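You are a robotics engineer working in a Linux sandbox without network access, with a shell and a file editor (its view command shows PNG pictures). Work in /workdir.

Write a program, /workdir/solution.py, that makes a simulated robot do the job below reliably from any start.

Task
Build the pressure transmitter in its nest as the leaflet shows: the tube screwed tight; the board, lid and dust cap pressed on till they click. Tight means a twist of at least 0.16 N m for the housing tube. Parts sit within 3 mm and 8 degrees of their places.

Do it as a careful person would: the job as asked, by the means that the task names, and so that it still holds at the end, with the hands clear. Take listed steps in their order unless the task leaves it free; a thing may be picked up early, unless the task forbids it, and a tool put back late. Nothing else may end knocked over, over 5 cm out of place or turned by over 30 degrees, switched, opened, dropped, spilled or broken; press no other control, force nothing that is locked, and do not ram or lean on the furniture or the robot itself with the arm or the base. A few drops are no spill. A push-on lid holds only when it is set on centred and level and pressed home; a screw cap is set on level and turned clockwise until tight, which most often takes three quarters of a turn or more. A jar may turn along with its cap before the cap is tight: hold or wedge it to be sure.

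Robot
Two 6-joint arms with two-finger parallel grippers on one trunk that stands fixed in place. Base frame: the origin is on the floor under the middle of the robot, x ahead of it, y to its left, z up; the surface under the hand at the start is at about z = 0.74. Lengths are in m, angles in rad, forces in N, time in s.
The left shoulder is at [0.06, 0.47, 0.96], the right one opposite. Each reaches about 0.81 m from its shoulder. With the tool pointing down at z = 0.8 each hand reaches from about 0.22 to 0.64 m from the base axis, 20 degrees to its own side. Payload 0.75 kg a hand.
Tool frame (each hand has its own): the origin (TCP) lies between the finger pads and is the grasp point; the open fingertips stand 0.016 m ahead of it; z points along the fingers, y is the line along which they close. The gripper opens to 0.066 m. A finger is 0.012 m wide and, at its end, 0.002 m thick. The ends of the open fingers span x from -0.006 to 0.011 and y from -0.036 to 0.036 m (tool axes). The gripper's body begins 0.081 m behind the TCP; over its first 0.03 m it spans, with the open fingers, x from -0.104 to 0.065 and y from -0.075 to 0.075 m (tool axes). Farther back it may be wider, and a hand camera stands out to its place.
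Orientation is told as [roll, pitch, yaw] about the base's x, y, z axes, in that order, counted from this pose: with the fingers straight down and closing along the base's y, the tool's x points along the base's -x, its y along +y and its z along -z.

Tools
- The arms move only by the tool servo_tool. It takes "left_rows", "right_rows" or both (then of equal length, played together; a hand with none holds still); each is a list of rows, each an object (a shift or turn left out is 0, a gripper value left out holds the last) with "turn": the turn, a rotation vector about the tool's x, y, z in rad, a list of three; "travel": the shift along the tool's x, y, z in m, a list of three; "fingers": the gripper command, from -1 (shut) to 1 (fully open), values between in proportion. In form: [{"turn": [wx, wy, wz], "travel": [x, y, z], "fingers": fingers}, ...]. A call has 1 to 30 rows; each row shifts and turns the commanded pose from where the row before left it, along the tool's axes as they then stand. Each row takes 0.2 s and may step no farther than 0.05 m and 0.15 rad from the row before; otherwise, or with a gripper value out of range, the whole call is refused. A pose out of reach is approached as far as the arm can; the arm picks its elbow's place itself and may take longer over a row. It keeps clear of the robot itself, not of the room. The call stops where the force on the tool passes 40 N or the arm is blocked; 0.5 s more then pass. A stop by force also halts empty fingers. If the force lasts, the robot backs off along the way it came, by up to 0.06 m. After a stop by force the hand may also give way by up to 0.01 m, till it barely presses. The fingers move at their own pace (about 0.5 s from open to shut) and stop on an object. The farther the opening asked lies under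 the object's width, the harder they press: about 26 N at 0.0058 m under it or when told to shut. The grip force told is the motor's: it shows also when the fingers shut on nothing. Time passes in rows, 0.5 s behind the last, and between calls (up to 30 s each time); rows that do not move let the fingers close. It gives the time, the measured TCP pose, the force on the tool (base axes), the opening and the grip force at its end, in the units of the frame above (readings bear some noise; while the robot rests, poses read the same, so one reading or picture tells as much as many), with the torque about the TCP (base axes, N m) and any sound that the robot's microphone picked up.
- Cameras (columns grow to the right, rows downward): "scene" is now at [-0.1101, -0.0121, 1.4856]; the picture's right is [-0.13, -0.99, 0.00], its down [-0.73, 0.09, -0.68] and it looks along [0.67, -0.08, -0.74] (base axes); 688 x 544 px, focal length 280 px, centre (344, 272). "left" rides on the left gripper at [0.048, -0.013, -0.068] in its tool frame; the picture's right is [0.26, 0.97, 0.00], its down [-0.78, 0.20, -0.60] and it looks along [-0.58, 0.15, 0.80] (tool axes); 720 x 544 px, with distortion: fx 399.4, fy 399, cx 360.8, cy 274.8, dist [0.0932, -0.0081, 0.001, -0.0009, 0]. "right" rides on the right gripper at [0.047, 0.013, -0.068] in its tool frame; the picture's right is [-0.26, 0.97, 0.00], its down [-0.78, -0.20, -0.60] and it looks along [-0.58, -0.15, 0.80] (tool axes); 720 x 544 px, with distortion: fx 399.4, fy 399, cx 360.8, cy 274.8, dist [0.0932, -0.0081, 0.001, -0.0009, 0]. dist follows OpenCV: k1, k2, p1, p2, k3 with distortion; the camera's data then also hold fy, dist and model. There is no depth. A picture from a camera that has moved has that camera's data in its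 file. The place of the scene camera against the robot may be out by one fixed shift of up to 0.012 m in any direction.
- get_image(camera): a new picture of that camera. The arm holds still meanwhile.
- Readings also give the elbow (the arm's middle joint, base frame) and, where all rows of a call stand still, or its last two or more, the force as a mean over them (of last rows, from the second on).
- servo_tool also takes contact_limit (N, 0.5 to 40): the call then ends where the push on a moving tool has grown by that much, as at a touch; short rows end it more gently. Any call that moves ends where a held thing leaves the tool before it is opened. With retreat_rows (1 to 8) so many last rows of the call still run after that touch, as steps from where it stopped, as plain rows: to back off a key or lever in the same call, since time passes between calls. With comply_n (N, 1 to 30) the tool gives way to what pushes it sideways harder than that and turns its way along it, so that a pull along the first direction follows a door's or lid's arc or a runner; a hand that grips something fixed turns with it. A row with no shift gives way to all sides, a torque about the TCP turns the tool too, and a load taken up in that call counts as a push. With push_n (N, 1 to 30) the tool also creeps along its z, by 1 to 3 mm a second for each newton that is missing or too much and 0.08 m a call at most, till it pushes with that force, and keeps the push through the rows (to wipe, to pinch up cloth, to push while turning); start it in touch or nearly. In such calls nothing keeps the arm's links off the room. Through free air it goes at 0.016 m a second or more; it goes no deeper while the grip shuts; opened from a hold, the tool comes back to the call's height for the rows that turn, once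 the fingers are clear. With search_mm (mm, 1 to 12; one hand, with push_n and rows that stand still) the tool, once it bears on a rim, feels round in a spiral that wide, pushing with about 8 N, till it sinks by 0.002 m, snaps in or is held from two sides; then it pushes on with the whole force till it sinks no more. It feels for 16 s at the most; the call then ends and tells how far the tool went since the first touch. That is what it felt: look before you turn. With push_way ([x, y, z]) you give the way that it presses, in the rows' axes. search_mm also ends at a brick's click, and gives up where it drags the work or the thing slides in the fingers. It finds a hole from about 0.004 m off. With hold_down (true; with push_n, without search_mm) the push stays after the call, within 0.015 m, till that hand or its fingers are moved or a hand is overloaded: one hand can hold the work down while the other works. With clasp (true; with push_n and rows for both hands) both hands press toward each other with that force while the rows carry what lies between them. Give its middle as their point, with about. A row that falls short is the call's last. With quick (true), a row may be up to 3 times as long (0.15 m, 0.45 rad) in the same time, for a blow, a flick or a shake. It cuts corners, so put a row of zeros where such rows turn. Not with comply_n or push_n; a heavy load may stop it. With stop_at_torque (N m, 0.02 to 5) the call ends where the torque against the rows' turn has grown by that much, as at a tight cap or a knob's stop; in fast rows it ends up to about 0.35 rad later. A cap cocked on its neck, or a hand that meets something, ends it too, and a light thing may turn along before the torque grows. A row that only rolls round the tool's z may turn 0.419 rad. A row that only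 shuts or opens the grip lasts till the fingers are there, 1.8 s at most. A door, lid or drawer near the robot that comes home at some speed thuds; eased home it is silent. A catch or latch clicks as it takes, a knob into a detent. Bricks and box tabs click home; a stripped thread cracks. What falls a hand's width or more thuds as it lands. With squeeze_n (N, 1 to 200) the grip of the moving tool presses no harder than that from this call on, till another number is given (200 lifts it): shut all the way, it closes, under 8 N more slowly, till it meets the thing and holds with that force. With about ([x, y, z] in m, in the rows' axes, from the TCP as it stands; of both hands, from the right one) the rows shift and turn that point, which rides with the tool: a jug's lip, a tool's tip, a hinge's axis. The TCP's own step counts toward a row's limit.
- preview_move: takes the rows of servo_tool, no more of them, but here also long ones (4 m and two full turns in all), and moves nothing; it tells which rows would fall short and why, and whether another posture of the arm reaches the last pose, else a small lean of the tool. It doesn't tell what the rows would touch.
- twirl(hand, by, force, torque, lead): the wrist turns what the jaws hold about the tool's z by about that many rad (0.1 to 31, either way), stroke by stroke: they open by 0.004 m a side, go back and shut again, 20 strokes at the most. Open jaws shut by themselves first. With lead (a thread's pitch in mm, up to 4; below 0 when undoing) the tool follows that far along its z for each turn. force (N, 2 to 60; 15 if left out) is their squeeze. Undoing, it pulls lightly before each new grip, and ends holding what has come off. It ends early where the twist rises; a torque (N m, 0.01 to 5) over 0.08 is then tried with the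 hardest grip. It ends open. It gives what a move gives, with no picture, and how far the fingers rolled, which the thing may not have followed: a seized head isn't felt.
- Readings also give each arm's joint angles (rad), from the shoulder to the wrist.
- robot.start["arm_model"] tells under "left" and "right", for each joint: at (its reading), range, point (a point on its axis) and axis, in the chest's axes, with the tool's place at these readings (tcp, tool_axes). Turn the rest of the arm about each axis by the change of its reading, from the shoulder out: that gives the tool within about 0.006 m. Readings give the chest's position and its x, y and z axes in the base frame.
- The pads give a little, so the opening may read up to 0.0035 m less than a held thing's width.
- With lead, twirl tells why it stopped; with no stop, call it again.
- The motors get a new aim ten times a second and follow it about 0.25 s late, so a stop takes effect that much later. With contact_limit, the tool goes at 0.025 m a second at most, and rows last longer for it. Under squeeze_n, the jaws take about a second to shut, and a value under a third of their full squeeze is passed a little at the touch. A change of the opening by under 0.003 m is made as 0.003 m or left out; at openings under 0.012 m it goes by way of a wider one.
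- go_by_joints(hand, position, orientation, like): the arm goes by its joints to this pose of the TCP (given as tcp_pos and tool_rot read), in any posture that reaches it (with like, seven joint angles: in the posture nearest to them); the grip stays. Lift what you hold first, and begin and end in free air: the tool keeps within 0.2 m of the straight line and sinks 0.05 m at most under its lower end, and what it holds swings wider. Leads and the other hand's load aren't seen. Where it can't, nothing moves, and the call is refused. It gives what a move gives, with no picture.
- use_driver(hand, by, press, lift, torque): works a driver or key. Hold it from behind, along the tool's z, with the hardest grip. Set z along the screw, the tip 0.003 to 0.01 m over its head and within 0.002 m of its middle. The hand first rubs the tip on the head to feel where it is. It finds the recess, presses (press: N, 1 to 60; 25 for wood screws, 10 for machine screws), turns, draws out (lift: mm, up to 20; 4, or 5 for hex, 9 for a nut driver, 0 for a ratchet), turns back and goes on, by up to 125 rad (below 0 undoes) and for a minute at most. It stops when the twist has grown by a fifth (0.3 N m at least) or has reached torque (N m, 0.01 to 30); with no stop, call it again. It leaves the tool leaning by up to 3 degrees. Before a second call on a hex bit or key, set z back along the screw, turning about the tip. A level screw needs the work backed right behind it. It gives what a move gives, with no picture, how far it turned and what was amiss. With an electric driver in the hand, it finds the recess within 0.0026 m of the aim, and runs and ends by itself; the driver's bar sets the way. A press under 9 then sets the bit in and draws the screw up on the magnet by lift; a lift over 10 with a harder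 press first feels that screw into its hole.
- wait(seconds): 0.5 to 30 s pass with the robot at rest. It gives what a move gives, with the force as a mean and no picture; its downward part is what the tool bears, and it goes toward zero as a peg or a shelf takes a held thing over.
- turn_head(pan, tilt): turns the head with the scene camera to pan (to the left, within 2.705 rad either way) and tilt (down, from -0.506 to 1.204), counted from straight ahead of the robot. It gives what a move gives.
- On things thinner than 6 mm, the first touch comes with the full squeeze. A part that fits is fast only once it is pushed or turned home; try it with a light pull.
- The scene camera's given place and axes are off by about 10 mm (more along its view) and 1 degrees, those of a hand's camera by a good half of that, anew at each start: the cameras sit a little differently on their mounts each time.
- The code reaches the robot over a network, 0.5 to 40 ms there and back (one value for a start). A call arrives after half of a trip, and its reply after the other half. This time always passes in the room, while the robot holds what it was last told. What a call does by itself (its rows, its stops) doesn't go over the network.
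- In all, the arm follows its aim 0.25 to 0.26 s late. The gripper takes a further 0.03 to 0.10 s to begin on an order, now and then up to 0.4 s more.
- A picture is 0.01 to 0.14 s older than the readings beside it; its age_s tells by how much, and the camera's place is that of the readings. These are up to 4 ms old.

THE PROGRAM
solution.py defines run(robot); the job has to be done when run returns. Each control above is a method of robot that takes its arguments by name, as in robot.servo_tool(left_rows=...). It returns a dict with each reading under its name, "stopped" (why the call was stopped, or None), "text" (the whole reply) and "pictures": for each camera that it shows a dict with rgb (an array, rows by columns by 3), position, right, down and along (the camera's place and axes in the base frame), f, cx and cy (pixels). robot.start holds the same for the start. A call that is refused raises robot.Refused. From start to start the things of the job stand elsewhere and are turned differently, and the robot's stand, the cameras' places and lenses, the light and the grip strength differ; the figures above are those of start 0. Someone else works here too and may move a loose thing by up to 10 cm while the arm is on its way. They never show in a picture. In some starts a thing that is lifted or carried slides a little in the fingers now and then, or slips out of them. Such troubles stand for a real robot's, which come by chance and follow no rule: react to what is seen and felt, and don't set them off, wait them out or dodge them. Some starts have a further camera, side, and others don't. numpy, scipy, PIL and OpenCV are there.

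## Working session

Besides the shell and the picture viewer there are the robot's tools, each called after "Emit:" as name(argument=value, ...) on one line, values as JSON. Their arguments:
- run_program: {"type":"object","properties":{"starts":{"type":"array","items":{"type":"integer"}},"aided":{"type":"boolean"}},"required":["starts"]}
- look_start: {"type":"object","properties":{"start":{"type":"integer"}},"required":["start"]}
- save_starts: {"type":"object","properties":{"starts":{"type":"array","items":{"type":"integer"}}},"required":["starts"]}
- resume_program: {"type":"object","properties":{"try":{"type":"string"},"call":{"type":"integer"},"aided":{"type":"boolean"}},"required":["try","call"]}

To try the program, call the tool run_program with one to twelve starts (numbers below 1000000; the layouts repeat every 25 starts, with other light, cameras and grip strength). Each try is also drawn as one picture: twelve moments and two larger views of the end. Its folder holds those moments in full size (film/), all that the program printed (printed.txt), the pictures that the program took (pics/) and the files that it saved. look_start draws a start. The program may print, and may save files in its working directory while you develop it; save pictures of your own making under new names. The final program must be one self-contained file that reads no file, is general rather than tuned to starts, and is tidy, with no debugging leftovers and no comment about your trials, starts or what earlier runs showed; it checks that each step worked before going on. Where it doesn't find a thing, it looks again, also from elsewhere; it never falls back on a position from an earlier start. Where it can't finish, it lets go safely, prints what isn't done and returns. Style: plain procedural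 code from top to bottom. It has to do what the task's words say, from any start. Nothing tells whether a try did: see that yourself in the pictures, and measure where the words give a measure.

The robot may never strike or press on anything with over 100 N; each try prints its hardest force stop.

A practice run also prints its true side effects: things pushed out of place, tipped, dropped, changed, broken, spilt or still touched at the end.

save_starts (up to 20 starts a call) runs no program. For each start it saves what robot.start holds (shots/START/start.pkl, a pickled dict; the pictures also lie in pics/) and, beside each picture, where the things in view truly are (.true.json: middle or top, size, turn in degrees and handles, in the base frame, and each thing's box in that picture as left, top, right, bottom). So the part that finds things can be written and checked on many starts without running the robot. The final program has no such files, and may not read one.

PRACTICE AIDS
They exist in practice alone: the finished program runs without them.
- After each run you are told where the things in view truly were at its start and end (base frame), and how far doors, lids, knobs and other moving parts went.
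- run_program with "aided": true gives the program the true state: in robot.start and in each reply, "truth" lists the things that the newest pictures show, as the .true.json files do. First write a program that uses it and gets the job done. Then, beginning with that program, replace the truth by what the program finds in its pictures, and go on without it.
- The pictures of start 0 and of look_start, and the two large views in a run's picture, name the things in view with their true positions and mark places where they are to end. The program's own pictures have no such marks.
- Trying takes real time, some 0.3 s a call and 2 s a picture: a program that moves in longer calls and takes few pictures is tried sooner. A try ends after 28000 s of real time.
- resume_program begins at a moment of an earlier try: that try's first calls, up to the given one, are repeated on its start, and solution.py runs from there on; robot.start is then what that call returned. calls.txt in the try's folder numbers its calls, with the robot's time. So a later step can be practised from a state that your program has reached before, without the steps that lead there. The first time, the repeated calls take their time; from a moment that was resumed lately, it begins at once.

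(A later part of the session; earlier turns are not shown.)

```bash
cd /workdir && cat src/40_vision.py src/45_colour.py
```

```text
# ---------------------------------------------------------------- fitting shapes to pictures

def project(view, points):
    """The pixels of points that are given in the camera's frame."""
    depth = np.maximum(points[..., 2], MM)
    x, y = np.clip(points[..., 0] / depth, -2, 2), np.clip(points[..., 1] / depth, -2, 2)
    k1, k2, p1, p2, _ = view.dist
    r = x * x + y * y
    scale = 1 + k1 * r + k2 * r * r
    return np.stack([x * scale + 2 * p1 * x * y + p2 * (r + 2 * x * x),
                     y * scale + p1 * (r + 2 * y * y) + 2 * p2 * x * y], -1) * view.focal + view.centre


def pixels_of(view, points):
    return project(view, apply(inverse(view.pose), points))


def in_picture(view, pixels):
    return ((pixels > 5) & (pixels < np.array(view.rgb.shape[1::-1]) - 6)).all(1)


def on_plane(view, pixels, height):
    """Where the rays through these pixels meet a level plane."""
    flat = ((np.array(pixels, float) - view.centre) / view.focal).reshape(-1, 1, 2)
    flat = cv2.undistortPoints(flat, np.eye(3), view.dist)[:, 0]
    rays = np.c_[flat, np.ones(len(flat))] @ view.pose[:3, :3].T
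    return view.pose[:3, 3] + rays * ((height - view.pose[2, 3]) / np.minimum(rays[:, 2:], -0.02))


def view_of(picture):
    left, _, right = np.linalg.svd(np.c_[picture["right"], picture["down"], picture["along"]])
    image = cv2.GaussianBlur(picture["rgb"].astype(np.float32), (0, 0), 0.7)
    soft = cv2.GaussianBlur(image, (0, 0), 1.0)
    return SimpleNamespace(rgb=picture["rgb"], image=image, pose=frame(left @ right, picture["position"]),
                           slopes=(cv2.Sobel(soft, -1, 1, 0) / 8, cv2.Sobel(soft, -1, 0, 1) / 8),
                           focal=np.array([picture["f"], picture.get("fy", picture["f"])]),
                           centre=np.array([picture["cx"], picture["cy"]]),
                           dist=np.array(picture.get("dist", np.zeros(5)), float), fingers=[])


def camera_pose(hand, joints, errors=None):
    errors = state.errors[hand] if errors is None else errors
    return chain(hand, true_joints(hand, joints, errors))[0] @ state.mount[hand] @ nudge(errors[12:])


def look(hand):
    """A picture of a hand's camera, with its calibrated pose and the fingers that may be in its way."""
    view = view_of(state.robot.get_image(camera=hand)["pictures"][hand])
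    view.hand, view.width = hand, opening(hand)
    view.joints = solve_joints(hand, view.pose @ inverse(state.mount[hand]))
    view.tool = chain(hand, true_joints(hand, view.joints))[0]
    view.pose = camera_pose(hand, view.joints)
    view.fingers = finger_poses(view.tool, view.width) + finger_poses(tool_pose(OTHER[hand]), opening(OTHER[hand]))
    return view


def hidden(name, pose, eye, points, margin=0.0):
    """Which points a shape hides from an eye."""
    solid, back = SHAPES[name], inverse(pose)
    eye, rays = apply(back, eye), apply(back, points) - apply(back, eye)
    length = np.linalg.norm(rays, axis=1)
    covered = np.zeros(len(points), bool)
    near = np.linalg.norm(np.cross(rays, solid.middle - eye), axis=1) < (solid.radius + margin) * length
    for planes in solid.planes if near.any() else ():
        rate = rays[near] @ planes[:, :3].T
        crossing = -(planes[:, :3] @ eye + planes[:, 3] - margin + 2e-5) / np.where(np.abs(rate) < 1e-12, 1e-12, rate)
        enter, leave = np.where(rate < 0, crossing, -9).max(1), np.where(rate >= 0, crossing, 9).min(1)
        covered[near] |= (enter < leave) & (leave > 0) & (enter < 1 - 0.2 * MM / length[near])
    return covered


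def outline(view, name, pose, others=(), gap=3.0):
    """Points along the edges of a shape that a camera can see, and the edges' directions."""
    solid, eye = SHAPES[name], view.pose[:3, 3]
    facing = solid.faces[..., :3] @ apply(inverse(pose), eye) + solid.faces[..., 3] > 0
    ends = apply(pose, solid.ends[(facing[:, 0] != facing[:, 1]) | (solid.sharp & facing.any(1))])
    seen = apply(inverse(view.pose), ends)
    length = np.linalg.norm(np.diff(project(view, seen), axis=1)[:, 0], axis=1) * (seen[..., 2].min(1) > 0.015)
    total = np.cumsum(length)
    along = np.arange(gap / 2, length.sum() - 1e-6, gap)
    edge = np.searchsorted(total, along)
    ways = ends[edge, 1] - ends[edge, 0]
    points = ends[edge, 1] - ways * ((total[edge] - along) / length[edge])[:, None]
    keep = in_picture(view, pixels_of(view, points))
    screens = [(name, pose, 0)] + [(n, p, 0) for n, p in others] + [("finger", p, 0.5 * MM) for p in view.fingers]
    for screen, place, margin in screens:
        keep[keep] = ~hidden(screen, place, eye, points[keep], margin)
    return points[keep], ways[keep] / np.linalg.norm(ways[keep], axis=1)[:, None]


def edge_pixels(view, points, ways):
    """The pixels of edge points and the directions across the edges."""
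    pixels = pixels_of(view, points)
    along = pixels_of(view, points + 0.1 * MM * ways) - pixels
    along /= np.linalg.norm(along, axis=1)[:, None] + 1e-12
    return pixels, np.c_[-along[:, 1], along[:, 0]]


def snap(view, pixels, across, reach):
    """How far from each pixel the best edge of the picture lies, and how clear it is (0 to 1)."""
    steps = np.arange(-reach - 1, reach + 1.01, 0.5)
    colours = 0
    for aside in (-1.3, 0, 1.3):
        grid = (pixels + aside * across[:, ::-1] * [1, -1])[:, None] + across[:, None] * steps[:, None]
        colours = colours + cv2.remap(view.image, grid.astype(np.float32), None, cv2.INTER_CUBIC,
                                      borderMode=cv2.BORDER_REPLICATE) / 3
    slope = np.linalg.norm(colours[:, 2:] - colours[:, :-2], axis=2)
    before, here, after = slope[:, :-2], slope[:, 1:-1], slope[:, 2:]
    merit = np.sqrt(here) * np.exp(-0.8 * (steps[2:-2] / reach) ** 2) * ((here >= before) & (here > after))
    best = np.arange(len(pixels)), merit.argmax(1)
    a, b, c = before[best], here[best], after[best]
    clear = np.clip((b - 3) / 6, 0, 1) * (merit[best] > 0)
    return np.where(clear > 0, steps[2:-2][best[1]] + 0.25 * (a - c) / np.minimum(a - 2 * b + c, -1e-6), 0), clear


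def edge_strength(gx, gy, across):
    """How well the picture's slopes tell of an edge that runs the expected way (0 to 1)."""
    right = np.linalg.norm(gx * across[..., :1] + gy * across[..., 1:], axis=-1)
    wrong = np.linalg.norm(gx * across[..., 1:] - gy * across[..., :1], axis=-1)
    return np.maximum(right - 1.5 * wrong, 0) / (right + 4)


def best_shift(view, pixels, across, reach, step=2):
    """The shift in the picture that lays these edges best on its own, and how well (0 to 1)."""
    if len(pixels) < 10:
        return np.zeros(2), 0.0
    steps = np.arange(-(reach // step), reach // step + 1) * step
    shifts = np.stack(np.meshgrid(steps, steps), -1).reshape(-1, 1, 2)
    at = np.clip(np.rint(pixels).astype(int) + shifts, 0, np.array(view.rgb.shape[1::-1]) - 1)
    scores = edge_strength(*(slope[at[..., 1], at[..., 0]] for slope in view.slopes), across).mean(1)
    return shifts[scores.argmax(), 0], scores.max()


def aligned(view, name, pose, turns=(-6, -3, 0, 3, 6), reach=12, others=()):
    """Turns and shifts a resting thing till its edges lie best on those of the picture. Returns (score, pose)."""
    middle, found = apply(pose, SHAPES[name].middle), []
    for angle in turns:
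        turned = about(middle, spin(angle * DEG)) @ pose
        pixel_shift, score = best_shift(view, *edge_pixels(view, *outline(view, name, turned, others, 5)), reach)
        found.append((score, shift(*(on_plane(view, [pixels_of(view, middle) + pixel_shift], middle[2])[0] - middle))
                      @ turned))
    return max(found, key=lambda pair: pair[0])


def unknown(name, pose, spread, axes=None):
    """A pose to be fitted. The spread (3 mm, 3 degrees) tells how far it may be off along and about the axes."""
    if axes is None:
        axes = frame(place=apply(pose, SHAPES[name].middle))
    return SimpleNamespace(name=name, start=pose, pose=pose, axes=axes, change=np.zeros(6),
                           spread=np.array(spread, float) * np.repeat([MM, DEG], 3))


def displace(body, change):
    body.change, body.pose = change, body.axes @ nudge(change) @ inverse(body.axes) @ body.start


def edge_rates(view, points, across, axes):
    """How fast edge points cross their edges in the picture as they move along and about the axes."""
    here = pixels_of(view, points)
    rate = np.stack([((pixels_of(view, points + 1e-6 * e) - here) * across).sum(1) * 1e6 for e in np.eye(3)], 1)
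    return np.c_[rate @ axes[:3, :3], np.cross(points - axes[:3, 3], rate) @ axes[:3, :3]]


def fit(views, bodies, reaches=(8, 5, 3, 2, 2), screens=(), camera_spread=(0.5, 0.15)):
    """Fits bodies and cameras together to the edges in the pictures.

    Each body gets its pose, the count of its edge points in view, the share of them that was found (support) and
    the covariance of its change. Returns the cameras with theirs.
    """
    cameras = [unknown(None, v.pose, np.repeat(camera_spread, 3), v.pose) for v in views]
    views = [SimpleNamespace(**vars(v)) for v in views]
    every = cameras + bodies
    slots = [slice(6 * i, 6 * i + 6) for i in range(len(every))]
    for reach in reaches:
        prior = np.concatenate([u.spread for u in every]) ** -2
        normal, pull = np.diag(prior), -prior * np.concatenate([u.change for u in every])
        for body in bodies:
            body.count, body.support = 0, 0.0
        for (view, camera, own), (body, slot) in itertools.product(zip(views, cameras, slots),
                                                                   zip(bodies, slots[len(views):])):
            view.pose = camera.pose
            others = [(b.name, b.pose) for b in bodies if b is not body] + list(screens)
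            points, ways = outline(view, body.name, body.pose, others)
            if len(points) == 0:
                continue
            pixels, across = edge_pixels(view, points, ways)
            offset, clear = snap(view, pixels, across, reach)
            rates = np.zeros((len(points), len(prior)))
            rates[:, own] = -edge_rates(view, points, across, camera.axes)
            rates[:, slot] = edge_rates(view, points, across, body.axes)
            weight = clear / (1 + (offset / (0.2 * reach + 0.1)) ** 2) / 2
            normal += rates.T @ (rates * weight[:, None])
            pull += rates.T @ (weight * offset)
            body.count += len(points)
            body.support += np.sum((clear > 0.1) & (np.abs(offset) < 1.0))
        covariance = np.linalg.inv(normal)
        step = covariance @ pull
        for u, slot in zip(every, slots):
            displace(u, u.change + step[slot])
            u.covariance = covariance[slot, slot]
    for body in bodies:
        body.support /= max(body.count, 1)
    return cameras


def likely_changes(views, body, screens, scale, count):
    """Draws many changes of a body's pose, and gives those that lay its edges best on the pictures' own."""
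    steps, rates, profiles = np.arange(-60, 61), [np.zeros((1, 6))], [np.zeros((1, 121))]
    for view in views:
        points, ways = outline(view, body.name, body.pose, screens, 6)
        if len(points):
            pixels, across = edge_pixels(view, points, ways)
            grid = (pixels[:, None] + across[:, None] * steps[:, None]).astype(np.float32)
            profiles.append(edge_strength(*(cv2.remap(s, grid, None, cv2.INTER_LINEAR) for s in view.slopes),
                                          across[:, None]))
            rates.append(edge_rates(view, points, across, body.axes))
    rates, profiles = np.vstack(rates), np.vstack(profiles)
    draws = np.random.default_rng(0).normal(size=(5000, 6)) * scale
    offsets = (draws * body.spread) @ rates.T
    scores = profiles[np.arange(len(rates)), np.clip(np.rint(offsets).astype(int), -60, 60) + 60].mean(1)
    best = []
    for _ in range(count):
        best.append(scores.argmax())
        scores[np.abs(offsets - offsets[best[-1]]).mean(1) < 2.5] = -1
    return body.change + draws[best] * body.spread


def sought(views, body, screens):
    """The body, fitted from the best of several starts within its spread."""
    tries = []
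    for change in likely_changes(views, body, screens, 1.0, 4):
        one = SimpleNamespace(**vars(body))
        displace(one, change)
        displace(one, likely_changes(views, one, screens, 0.25, 1)[0])
        fit(views, [one], (4, 3, 2, 2), screens, (0.2, 0.05))
        tries.append(one)
    return max(tries, key=lambda one: one.support - 0.004 * np.sum((one.change / one.spread) ** 2))

# ---------------------------------------------------------------- spotting things by their colour

COLOUR = {"nest": "blue or steel", "holder": "white or green", "tube": "steel", "port": "steel", "lid": "black",
          "cell": "white", "carrier": "orange", "cap": "red", "gasket": "green", "board": "green"}
# The turn about its axis after which a thing looks the same (0 for a round one), in degrees.
PERIOD = {"nest": 180, "holder": 360, "port": 60, "carrier": 180, "board": 180}
# The leans at which a thing can rest on the bench, in degrees, the likeliest first.
RESTS = {"nest": [0], "holder": [0], "port": [0, 90, 143], "gasket": [0], "cell": [0], "carrier": [0],
         "board": [90], "tube": [90.6, 0, 180], "lid": [0], "cap": [0]}


def colour_masks(view):
    """Where each colour is seen. Colours are judged against the green mat, which takes the light's tint out."""
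    image = view.image + 4
    greenish = (image[..., 1] > 1.15 * image[..., 0]) & (image[..., 1] > 1.05 * image[..., 2]) & (image[..., 1] > 50)
    logs = np.log(image / (np.median(image[greenish], 0) if greenish.any() else 128))
    red, blue, light = logs[..., 0] - logs[..., 1], logs[..., 2] - logs[..., 1], logs.mean(2)
    grey = (red > 0.16) & (red < 0.7) & (blue < 0.4)
    masks = {"mat": (np.abs(red) < 0.16) & (np.abs(blue) < 0.16) & (light > -0.9) & (light < 0.4),
             "steel": grey * np.where(light > -1.1, 1, 0.5), "black": (light < -0.9) & (red < 0.8) & (red > -0.1),
             "white": grey * np.clip((light + 0.3) / 0.5, 0, 1), "blue": (blue > 0.4) & (red < 0.2),
             "orange": (red > 0.7) & (blue < -0.3 * red), "red": (red > 0.8) & (blue >= -0.3 * red),
             "green": (red < 0.1) & (blue < -0.14) & (light < -0.2)}
    return {name: mask.astype(np.float32) for name, mask in masks.items()}


def resting(name, lean, yaw, place):
    """The pose of a thing that lies on the bench with its middle over a place."""
    pose = spin(yaw) @ frame(turn([lean * DEG, 0, 0] if name == "board" else [0, lean * DEG, 0]))
    lowest = apply(pose, SHAPES[name].corners)[:, 2].min()
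    return shift(*(place[:2] - apply(pose, SHAPES[name].middle)[:2]), BENCH - lowest) @ pose


def middle_of(name, pose=None):
    return apply(state.things[name] if pose is None else pose, SHAPES[name].middle)


def leaning(pose):
    return abs(pose[2, 2]) < 0.95


def shadow(view, name, pose, corner, cell, size, height):
    """What a thing covers of a level plane, as the camera sees it."""
    eye, mask = view.pose[:3, 3], np.zeros(size, np.uint8)
    for solid in SHAPES[name].solids:
        rays = apply(pose, solid) - eye
        cells = (eye[:2] + rays[:, :2] * (height - eye[2]) / np.minimum(rays[:, 2:], -5 * MM) - corner) / cell
        cv2.fillConvexPoly(mask, cv2.convexHull(np.rint(cells[:, ::-1] * 8).astype(np.int32)), 1, shift=3)
    return mask


def from_above(view, images, corner, cell, size, height):
    """Lays pictures out on a level plane."""
    grid = np.moveaxis(np.indices(size), 0, -1) * cell + corner
    pixels = pixels_of(view, np.dstack([grid, np.full(size, height)])).astype(np.float32)
    return [cv2.remap(image, pixels, None, cv2.INTER_LINEAR) for image in images]


def spot(view, name, centre, reach, cell, leans, peaks=1):
    """Scores each way that a thing can rest at each place around a centre, by its colour and the mat around it.

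    Returns (score, pose) pairs, the best first.
    """
    if not hasattr(view, "masks"):
        view.masks = colour_masks(view)
    height, rim = BENCH + 0.012, 1.8 * SHAPES[name].radius + 10 * MM
    size, corner = tuple((2 * (np.array(reach) + rim) / cell).astype(int)), centre[:2] - reach - rim
    own = np.max([view.masks[colour] for colour in COLOUR[name].split(" or ")], 0)
    own, mat, seen = from_above(view, [own, view.masks["mat"], getattr(view, "bench", np.ones_like(own))],
                                corner, cell, size, height)
    for other, pose in [item for item in state.things.items() if item[0] != name] + [("finger", p) for p in view.fingers]:
        seen *= 1 - cv2.dilate(shadow(view, other, pose, corner, cell, size, height), disc_of(2 * cell, cell))
    found, side = [], int(2 * rim / cell)
    for lean in leans:
        period = PERIOD.get(name, 0) if lean % 180 == 0 else 360
        for yaw in np.arange(0, period or 1, 15) * DEG:
            pose = resting(name, lean, yaw, centre)
            inside = shadow(view, name, pose, centre[:2] - rim, cell, (side, side), height)
            around = cv2.dilate(inside, disc_of(5 * MM + 2 * cell, cell)) - cv2.dilate(inside, disc_of(cell, cell))
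            within, beside = (lambda image, t=t: cv2.matchTemplate(image, t / np.float32(t.sum()), cv2.TM_CCORR)
                              for t in (inside, around))
            scores = (within(own * seen) / np.maximum(within(seen), 0.7)
                      - 0.5 * beside((own + 1 - mat) * seen) / np.maximum(beside(seen), 0.7))
            for _ in range(peaks):
                peak = np.unravel_index(scores.argmax(), scores.shape)
                found.append((scores[peak], shift(*(np.array(peak) * cell - reach)) @ pose))
                cv2.circle(scores, (int(peak[1]), int(peak[0])), int(0.03 / cell), -9, -1)
    return sorted(found, key=lambda pair: -pair[0])


def survey():
    """A picture of the scene camera. Its bench mask leaves out the robot and what stands around the mat."""
    view = view_of(state.robot.get_image(camera="scene")["pictures"]["scene"])
    view.pose = shift(*state.scene_shift) @ view.pose
    view.masks = colour_masks(view)
    scale = view.focal[0] / 0.95
    other = cv2.medianBlur((view.masks["mat"] == 0).astype(np.uint8), 5)
    labels = cv2.connectedComponents(cv2.morphologyEx(other, cv2.MORPH_OPEN, disc_of(0.04 * scale, 1)))[1]
    large = np.bincount(labels.ravel()) > (0.25 * scale) ** 2
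    view.bench = 1 - cv2.dilate(((labels > 0) & large[labels]).astype(np.float32), disc_of(0.006 * scale, 1))
    return view


def map_furniture(view):
    """All that hides the far part of the mat counts as standing there; from its foot it rises like the leaflet."""
    free = from_above(view, [view.bench], MAP_CORNER, CELL, MAP_SIZE, BENCH)[0] > 0.5
    free[:int(0.55 / CELL)] = True
    depth = cv2.distanceTransform((~free).astype(np.uint8), cv2.DIST_L2, 5) * CELL
    state.furniture = np.where(free, 0, np.minimum(0.08 + 2.7 * depth, 0.28)).astype(np.float32)


def spot_in_scene(view, name, leans):
    return spot(view, name, np.array([0.47, 0, 0]), np.array([0.29, 0.62]), 3 * MM, leans, 3)


def aimed(hand, point, distance, slant, swivel, roll):
    """The tool pose from which a hand's camera has a point in its middle, this far beyond the fingers."""
    tool = slanted(bearing(hand, point) + swivel * DEG, slant * DEG) @ spin(roll * DEG)
    tool[:3, 3] = point - tool[:3, :3] @ apply(state.mount[hand], [0, 0, 0.084 + distance])
    return tool


def go_to_see(hand, point, distance, slant, swivel=0, roll=0, floor=0.0, sees=None):
    """Goes to the safe viewpoint that is nearest to the wished one (and that passes a test, if one is given)."""
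    changes = sorted(itertools.product((0, 0.025, 0.05, 0.09, 0.14), (0, -10, 10, -20, 20, 30),
                                       (0, -15, 15, -30, 30, -50, 50)),
                     key=lambda c: c[0] / 0.025 + abs(c[1]) / 9 + abs(c[2]) / 16)
    poses = np.array([aimed(hand, point, distance + d, slant + s, swivel + w, roll) for d, s, w in changes])
    heights = height_map(beside=OTHER[hand], floor=floor)
    safe = reachable(hand, poses) & (headroom(heights, poses, moving_points(hand), 15 * MM) > 12 * MM)
    for pose in itertools.islice(filter(sees or (lambda _: True), poses[safe]), 3):
        if travel(hand, pose):
            return True
    return False
```

```bash
cd /workdir && cat src/50_calib.py src/60_find.py src/70_plan.py
```

```text
# ---------------------------------------------------------------- calibration
# The errors of an arm: 6 joint offsets, 6 sags per metre of lever, and 6 for the camera's seat on the gripper.

ERROR_SPREAD = np.array([0.02, 0.03, 0.03, 0.05, 0.05, 0.08, 1e-6, 0.015, 0.015, 0.01, 0.02, 1e-6,
                         0.005, 0.005, 0.007, 0.012, 0.012, 0.012])
FIXED = [1e-3] * 6


def whitener(covariance, floor):
    """The matrix that turns a miss into standard deviations; the floor (mm, degrees) adds to the covariance."""
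    return np.linalg.inv(np.linalg.cholesky(covariance + np.diag(np.repeat([floor[0] * MM, floor[1] * DEG], 3) ** 2)))


def seat_camera(hand, views):
    """Finds the camera's seat on the gripper from the fingertips in its pictures."""
    share = np.linspace(0, 1, 14)[:, None, None]
    edge = (TIP_EDGES[:, 0] + share * (TIP_EDGES[:, 1] - TIP_EDGES[:, 0])).reshape(-1, 3)
    way = np.tile(TIP_EDGES[:, 1] - TIP_EDGES[:, 0], (len(share), 1))
    way /= np.linalg.norm(way, axis=1)[:, None]
    views = [SimpleNamespace(**vars(v)) for v in views]
    for view in views:
        tips = finger_poses(np.eye(4), view.width)
        view.points = np.vstack([apply(tip, edge) for tip in tips])
        view.ways = np.vstack([way @ tip[:3, :3].T for tip in tips])
    view, guesses = views[0], []
    for depth, roll in itertools.product(np.arange(-16, 17, 4) * MM, (-DEG, 0, DEG)):
        view.pose = state.mount[hand] @ nudge([0, 0, depth, 0, 0, roll])
        pixel_shift, score = best_shift(view, *edge_pixels(view, view.points, view.ways), 69, 3)
        guesses.append((score, np.r_[-pixel_shift / view.focal * (0.088 - depth), depth, 0, 0, roll]))
    change = max(guesses, key=lambda guess: guess[0])[1]
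    prior = np.diag(ERROR_SPREAD[12:] ** -2)
    for reach in (10, 8, 6, 4, 3, 2, 2):
        normal, pull, found = prior.copy(), -prior @ change, []
        for view in views:
            view.pose = state.mount[hand] @ nudge(change)
            keep = in_picture(view, pixels_of(view, view.points))
            pixels, across = edge_pixels(view, view.points[keep], view.ways[keep])
            offset, clear = snap(view, pixels, across, reach)
            rates = -edge_rates(view, view.points[keep], across, view.pose)
            weight = clear / (1 + (offset / (0.2 * reach + 0.1)) ** 2)
            normal += rates.T @ (rates * weight[:, None])
            pull += rates.T @ (weight * offset)
            found.append(np.mean((clear > 0.1) & (np.abs(offset) < 1)))
        change = change + np.linalg.solve(normal, pull)
    if np.mean(found) < 0.85:
        return False
    state.seat[hand] = change, whitener(np.linalg.inv(normal), (0.2, 0.05))
    state.errors[hand][12:] = change
    return True


def recalibrate():
    """Solves for the errors of both arms and the nest's pose from all sightings of the nest."""
    def nest_of(values):
        return shift(*values[36:39]) @ spin(values[39])

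    def misses(values):
        errors = dict(zip(HANDS, values[:36].reshape(2, 18)))
        out = [errors[hand] / ERROR_SPREAD for hand in HANDS] + [[(values[38] - BENCH) / MM]]
        out += [white @ (errors[hand][12:] - change) for hand, (change, white) in state.seat.items()]
        for view in state.sightings:
            camera = camera_pose(view.hand, view.joints, errors[view.hand])
            out.append(view.white @ change_of(inverse(nest_of(values) @ view.seen_from) @ camera))
        return np.concatenate(out)

    nest = state.things["nest"]
    start = np.r_[state.errors["left"], state.errors["right"], nest[:3, 3], yaw_of(nest)]
    values = least_squares(misses, start, x_scale=np.r_[ERROR_SPREAD, ERROR_SPREAD, [0.01] * 4], loss="soft_l1",
                           f_scale=3, max_nfev=8).x
    state.errors = dict(zip(HANDS, values[:36].reshape(2, 18)))
    state.things["nest"] = nest_of(values)


def place_camera(view, reaches):
    """Notes in a view from where it saw the nest. Tells whether the nest's edges were found."""
    nest = unknown("nest", state.things["nest"], FIXED)
    camera = fit([view], [nest], reaches, camera_spread=(15, 5))[0]
    view.seen_from, view.white = inverse(nest.pose) @ camera.pose, whitener(camera.covariance, (0.2, 0.04))
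    return nest.support > 0.45 and nest.count > 150


def sight_nest(view):
    """Finds the nest in a picture and adds that to the calibration."""
    nest = state.things["nest"]
    score, seen = spot(view, "nest", nest[:3, 3], np.array([0.07, 0.07]), 2 * MM, [0])[0]
    seen = seen @ spin(np.pi * (abs(wrap(yaw_of(seen) - yaw_of(nest))) > np.pi / 2))
    view.pose, view.fingers = nest @ inverse(aligned(view, "nest", seen)[1]) @ view.pose, []
    if score < 0.4 or not place_camera(view, (12, 12, 10, 8, 8, 5, 4, 3, 2, 2)):
        return False
    del view.masks, view.slopes
    state.sightings.append(view)
    recalibrate()
    return True


def calibrate(hand):
    """Looks at the fingertips, then at the nest from several sides."""
    views = []
    for width in (0.03, OPEN):
        set_fingers(hand, width)
        views.append(look(hand))
    seated = seat_camera(hand, views)
    count = 0
    for wish in ((0.2, 0, 0, 0), (0.13, 25, 0, 0), (0.11, 5, 40, 0), (0.09, -10, 0, 0), (0.11, 5, -40, 0),
                 (0.11, 25, -25, 50), (0.11, 25, 25, -50), (0.16, 10, 20, 0), (0.16, 10, -20, 0)):
        if count < 7 and go_to_see(hand, apply(state.things["nest"], [0, 0, 0.02]), *wish, floor=CLUTTER):
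            view = look(hand)
            seated = seated or seat_camera(hand, [view] + views)
            count += sight_nest(view)
    park(hand)
    if count < 4 or not seated:
        raise Stuck(f"the {hand} arm could not be calibrated on the nest")


def refine_calibration():
    """Reads all pictures of the nest again, starting from where the calibration puts their cameras."""
    for reach in (4, 3, 2, 2):
        for view in state.sightings:
            view.pose = camera_pose(view.hand, view.joints)
            place_camera(view, (reach, reach))
        recalibrate()

# ---------------------------------------------------------------- finding the loose things

LOOSE = ("holder", "tube", "port", "lid", "cell", "carrier", "cap")
ON_HOLDER = {"gasket": shift(10 * MM, 0, 30 * MM), "board": shift(45 * MM, 0, 22.2 * MM)}


def things_but(*names):
    return [(name, pose) for name, pose in state.things.items() if name not in names]


def on_bench(name):
    return apply(state.things[name], SHAPES[name].corners)[:, 2].min() < BENCH + 5 * MM


def at_rest(name, pose, slide, swivel):
    """The unknown pose of a resting thing. It may slide and swivel, and roll about its axis if it leans."""
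    axes = frame(turn([0, 0, np.arctan2(pose[1, 2], pose[0, 2])]), middle_of(name, pose))
    rolls, turns = leaning(pose) and name in PERIOD, leaning(pose) or name in PERIOD
    return unknown(name, pose, (slide, slide, 1, swivel if rolls else 0.6, 0.6, swivel if turns else 0.01), axes)


def recognise(view, name, place, reach=0.045):
    """The fitted body of a thing that rests near a place, or None."""
    spotted = spot(view, name, place, np.array([reach, reach]), (1 + (name == "holder")) * MM, RESTS[name])
    guesses, bodies = [], []
    for score, pose in [pair for pair in spotted[:20] if pair[0] > max(0.25, spotted[0][0] - 0.35)]:
        turns = (-5, 0, 5) if name in PERIOD or leaning(pose) else (0,)
        rolls = np.array([-1, 0, 1]) * PERIOD[name] / 3 if name in ("port", "carrier") and leaning(pose) else (0,)
        guesses += [(score, *aligned(view, name, pose @ spin(roll * DEG), turns, 20, things_but(name)))
                    for roll in rolls]
    for score, _, pose in sorted(guesses, key=lambda guess: -guess[1] - 0.2 * guess[0])[:8]:
        bodies.append(at_rest(name, pose, 6, 8))
        fit([view], bodies[-1:], (5, 4, 3, 2, 2), things_but(name))
        bodies[-1].merit = bodies[-1].support + 0.3 * score
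    best = max(bodies, key=lambda body: body.merit, default=None)
    return best if best and best.support > 0.45 and best.count > 40 else None


def in_sight(hand, name, pose):
    """A test of tool poses: whether the camera would see a thing past the others."""
    points = apply(pose, SHAPES[name].corners[::5])

    def sees(tool):
        eye = (tool @ state.mount[hand])[:3, 3]
        return np.any([hidden(other, place, eye, points) for other, place in things_but(name, *ON_HOLDER)], 0).mean() < 0.15
    return sees


def nearer_hand(point):
    return min(HANDS, key=lambda hand: np.linalg.norm(point - SHOULDER[hand]) + 9 * (hand in state.held))


def examine(name, rough, wish=(0.09, 0, 0)):
    """Looks closely at the place where a thing seems to be. If it is there, notes its pose and returns the view."""
    point = middle_of(name, rough)
    hand = nearer_hand(point)
    park(OTHER[hand])
    if not (go_to_see(hand, point, *wish, floor=CLUTTER, sees=in_sight(hand, name, rough))
            or go_to_see(hand, point, *wish, floor=CLUTTER)):
        return None
    view = look(hand)
    riders = [n for n in ON_HOLDER if name == "holder" and n in state.on_holder]
    for rider in riders:
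        state.things.pop(rider, None)
    body = recognise(view, name, point)
    if body:
        state.things[name] = body.pose
    for rider in riders if name in state.things else ():
        state.things[rider] = state.things[name] @ ON_HOLDER[rider]
    return body and view


def candidates(view, name):
    """The places at which the scene camera may be seeing a thing, the likeliest first."""
    found = []
    for score, pose in spot_in_scene(view, name, RESTS[name]):
        if score > 0.2 and all(np.linalg.norm(middle_of(name, pose) - middle_of(name, p)) > 0.04 for p in found):
            found.append(pose)
    return found[:3]


def find(name):
    """Searches the bench for a thing: with the scene camera first, then with the hands' cameras, patch by patch."""
    last = state.things.pop(name, None)
    park(*HANDS)
    places = candidates(survey(), name) + [last] * (last is not None)
    for wish in ((0.09, 0, 0), (0.09, -10, 40), (0.09, 10, -40)):
        for pose in places:
            if view := examine(name, pose, wish):
                return view
    for x, y in itertools.product((0.55, 0.35), (0.0, 0.2, -0.2, 0.4, -0.4)):
        point = np.array([x, y, BENCH])
        hand = nearer_hand(point)
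        park(OTHER[hand])
        if go_to_see(hand, point, 0.2, -10, floor=CLUTTER):
            score, pose = spot(look(hand), name, point, np.array([0.14, 0.14]), 2 * MM, RESTS[name])[0]
            if score > 0.3 and (view := examine(name, pose)):
                return view
    raise Stuck(f"the {name} was not found")


def take_stock():
    view = survey()
    for name in LOOSE:
        for pose in candidates(view, name)[:1]:
            state.things[name] = pose
    for name in sorted(LOOSE, key=lambda n: (n != "holder", -middle_of(n)[1] if n in state.things else 9)):
        if name not in state.things or not examine(name, state.things[name]):
            find(name)


def check_bench():
    """Makes sure by the scene camera that the loose things are still where they were, and follows any that is not."""
    park(*HANDS)
    view = survey()
    for name in [name for name in LOOSE if name not in state.built]:
        lean = min(RESTS[name], key=lambda rest: abs(rest * DEG - lean_of(state.things[name])))
        score = spot(view, name, middle_of(name), np.array([0.018, 0.018]), 3 * MM, [lean])[0][0]
        if score < 0.3 and on_bench(name) and not examine(name, state.things[name]):
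            find(name)

# ---------------------------------------------------------------- choosing grips

def part(base, rise, entry, near, height, width, stop=0.0, squeeze=200, weight=0.0, clicks=False):
    return SimpleNamespace(base=base, rise=rise * MM, entry=entry * MM, near=near * MM, height=height * MM,
                           width=width * MM, stop=stop * MM, squeeze=squeeze, weight=weight, clicks=clicks)


# In the leaflet's order. Each part sits on its base, its foot this much higher (rise), and is clear of the stack when
# lifted by its entry. It is gripped at a height, across a width, and lowered to so far above its seat (stop); the stack
# guides it once it is near that.
PARTS = {
    "port": part("nest", rise=10.5, entry=25, near=5, height=28, width=41, weight=2.5),
    "gasket": part("port", rise=44.1, entry=8, near=2, height=0.5, width=22, stop=2, squeeze=3),
    "cell": part("port", rise=48.8, entry=4, near=2, height=5, width=26),
    "carrier": part("cell", rise=7, entry=7, near=3, height=4.5, width=32),
    "board": part("carrier", rise=11, entry=14, near=4.5, height=25, width=1.6, clicks=True),
    "tube": part("port", rise=34.2, entry=71, near=2.5, height=46, width=40, stop=4.5, weight=2.0),
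    "lid": part("tube", rise=73.1, entry=7, near=4, height=10.5, width=40, clicks=True),
    "cap": part("lid", rise=17, entry=12, near=4.5, height=6, width=17.5, squeeze=15, clicks=True),
}
GAP = 11 * MM


def seat_of(name):
    """Where a part belongs: upright on the axis of its base, and turned like the nest (the board like its carrier)."""
    base = state.things[PARTS[name].base]
    yaw = yaw_of(state.things["nest"])
    if name == "board":
        yaw += wrap(yaw_of(base) - yaw, np.pi)
    return shift(*apply(base, [0, 0, PARTS[name].rise])) @ spin(yaw)


def seats_of(name):
    """The seat with each turn about its axis that the part may have."""
    step = 360 if name == "board" else PERIOD.get(name, 15)
    return np.array([seat_of(name) @ spin(angle * DEG) for angle in range(0, 360, step)])


@functools.cache
def grips_of(name, lying):
    """The tool poses, in the part's frame, in which the fingers can hold it, and what each costs.

    The fingers should reach well round a part that lies.
    """
    grips, costs = [], []
    for azimuth, slant, (depth, cost) in itertools.product(
            range(0, 360, {"board": 180, "port": 30}.get(name, 15)), range(-180, 180, 6),
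            ((0.3, 0), (0.15, 3)) if lying else ((0, 0),)):
        grip = (slanted(azimuth * DEG, slant * DEG, (0, 0, PARTS[name].height)) @ shift(*-PINCH)
                @ shift(z=depth * PARTS[name].width))
        if apply(inverse(grip), SHAPES[name].corners)[:, 2].min() > -0.058:
            grips.append(grip)
            costs.append(cost)
    return np.array(grips), np.array(costs)


def width_of(name, grips):
    """The width between the fingers, which for the port depends on whether they meet its flats or its corners."""
    if name != "port":
        return np.full(grips.shape[:-2], PARTS[name].width)
    return np.ptp(grips[..., :3, 1] @ SHAPES[name].corners.T, axis=-1) - 0.4 * MM


def strain(hand, poses):
    """How awkward tool poses are for an arm; without bounds if it cannot take them."""
    joints = solve_joints(hand, poses) - state.errors[hand][:6]
    spare = np.minimum(joints - LOWEST, HIGHEST - joints)
    slant = np.arccos(np.clip(-poses[..., 2, 2], -1, 1))
    cost = ((slant / 0.5) ** 2 + (joints[..., 3] / 0.9) ** 2 + (joints[..., 5] / 1.5) ** 2
            + (np.maximum(1.2 - joints[..., 2], 0) / 0.35) ** 2 + (np.maximum(0.3 - spare, 0) ** 2).sum(-1) * 20)
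    return np.where((spare > 0.04).all(-1) & (slant < 70 * DEG), cost, np.inf)


def grip_costs(hand, name, poses, grips, lift=0.03):
    """What each grip costs on a part in each pose: the arm's strain, there and higher up, and any lack of room."""
    tools = poses[:, None] @ grips
    cost = np.where((np.abs(tools[..., 2, 1]) < 0.55) & (tools[..., 2, 2] < 0), (tools[..., 2, 1] / 0.2) ** 2, np.inf)
    able = np.isfinite(cost)
    if able.any():
        cost[able] += (strain(hand, tools[able]) + strain(hand, shift(z=lift) @ tools[able])) / 2
    widths = np.broadcast_to(width_of(name, grips).round(3), cost.shape)
    heights = height_map((name, *state.built))
    for width in np.unique(widths[np.isfinite(cost)]):
        able = np.isfinite(cost) & (widths == width)
        fingers = finger_points(width, width + GAP)
        near, far = (headroom(heights, tools[able], fingers, margin) for margin in (2 * MM, 6 * MM))
        body = headroom(height_map((name,)), tools[able], BODY_POINTS, 8 * MM)
        cost[able] += (np.where((near > 0.3 * MM) & (body > 5 * MM), 0, np.inf) + 1.5 * (far < 0)
                       + 0.7 * (width > PARTS[name].width + MM))
    return cost


def plan_move(name, start, goals, lift, onward=0.0):
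    """The cheapest way to take a part from a pose to one of the goals, each of which may have an onward cost."""
    (grips, own_costs), best = grips_of(name, leaning(start)), SimpleNamespace(cost=np.inf)
    for hand in HANDS:
        costs = own_costs + grip_costs(hand, name, start[None], grips)[0]
        able = np.isfinite(costs)
        if able.any():
            costs = costs[able] + 1.3 * grip_costs(hand, name, goals, grips[able], lift) + np.reshape(onward, (-1, 1))
            goal, grip = np.unravel_index(costs.argmin(), costs.shape)
            if costs[goal, grip] < best.cost:
                best = SimpleNamespace(cost=costs[goal, grip], name=name, hand=hand, grip=grips[able][grip],
                                       goal=goals[goal], relay=False)
    return best


def free_places(name):
    """Places on the mat with room around them: one in the middle and one on each side."""
    room = cv2.distanceTransform((height_map((name,)) == 0).astype(np.uint8), cv2.DIST_L2, 5) * CELL
    places = np.array(list(itertools.product(np.arange(0.28, 0.5, 0.01), np.arange(-0.4, 0.4, 0.01), [BENCH])))
    room = room[tuple(np.rint((places[:, :2] - MAP_CORNER) / CELL).astype(int).T)] - SHAPES[name].radius
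    return [places[(np.minimum(room, 0.05) - 0.15 * np.linalg.norm(places - (0.38, y, BENCH), axis=1)).argmax()]
            for y in (0, 0.2, -0.2)]


@contextlib.contextmanager
def foreseen(name):
    """For a while, takes the parts before this one to stand in the nest already."""
    things, built = state.things, state.built
    state.things, state.built = dict(things), list(PARTS)[:list(PARTS).index(name)]
    for earlier in state.built[len(built):]:
        state.things[earlier] = seat_of(earlier)
    yield
    state.things, state.built = things, built


def plan_seating(name, start):
    return plan_move(name, start, seats_of(name), PARTS[name].entry + 0.014)


def plan_relay(name):
    """The best move of a part to a free place on the mat, counting what it will cost to seat it from there."""
    start = state.things[name]
    leans = {0, *(lean for lean in RESTS[name] if abs(lean - 90) < 5 and lean_of(start) > 0.5)}
    rests = np.array([resting(name, lean, yaw * DEG, place) for place in free_places(name) for lean in leans
                      for yaw in range(0, 360, 30)])
    with foreseen(name):
        onward = [min(plan_seating(name, rest).cost, 25 + 12 * lean_of(rest)) for rest in rests]
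    move = plan_move(name, start, rests, 0.03, onward)
    move.relay = True
    return move


def hemmed_in(name):
    """Whether the stack will have grown in the way of nearly every grip on a part when its turn comes."""
    def count():
        grips = grips_of(name, leaning(state.things[name]))[0]
        return sum((grip_costs(hand, name, state.things[name][None], grips) < 20).sum() for hand in HANDS)

    now = count()
    with foreseen(name):
        return count() < min(8, now / 2)


def plan(name):
    """The next move toward seating a part.

    It goes to its seat or, where that is awkward, to a better place on the mat. Later parts that the stack would hem
    in, and any that leave no room for the fingers, are set aside first.
    """
    later = [other for other in list(PARTS)[list(PARTS).index(name) + 1:] if other in LOOSE]
    for other in later:
        if hemmed_in(other) and np.isfinite((move := plan_relay(other)).cost):
            return move
    move = plan_seating(name, state.things[name])
    if move.cost > 12 and name != "board" and (relay := plan_relay(name)).cost + 3 < move.cost:
        move = relay
    for other in sorted(later, key=lambda other: np.linalg.norm(middle_of(other) - middle_of(name))):
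        if np.isinf(move.cost) and np.linalg.norm(middle_of(other) - middle_of(name)) < 0.12:
            move = plan_relay(other)
    if np.isinf(move.cost):
        raise Stuck(f"no grip was found on the {name}")
    return move
```

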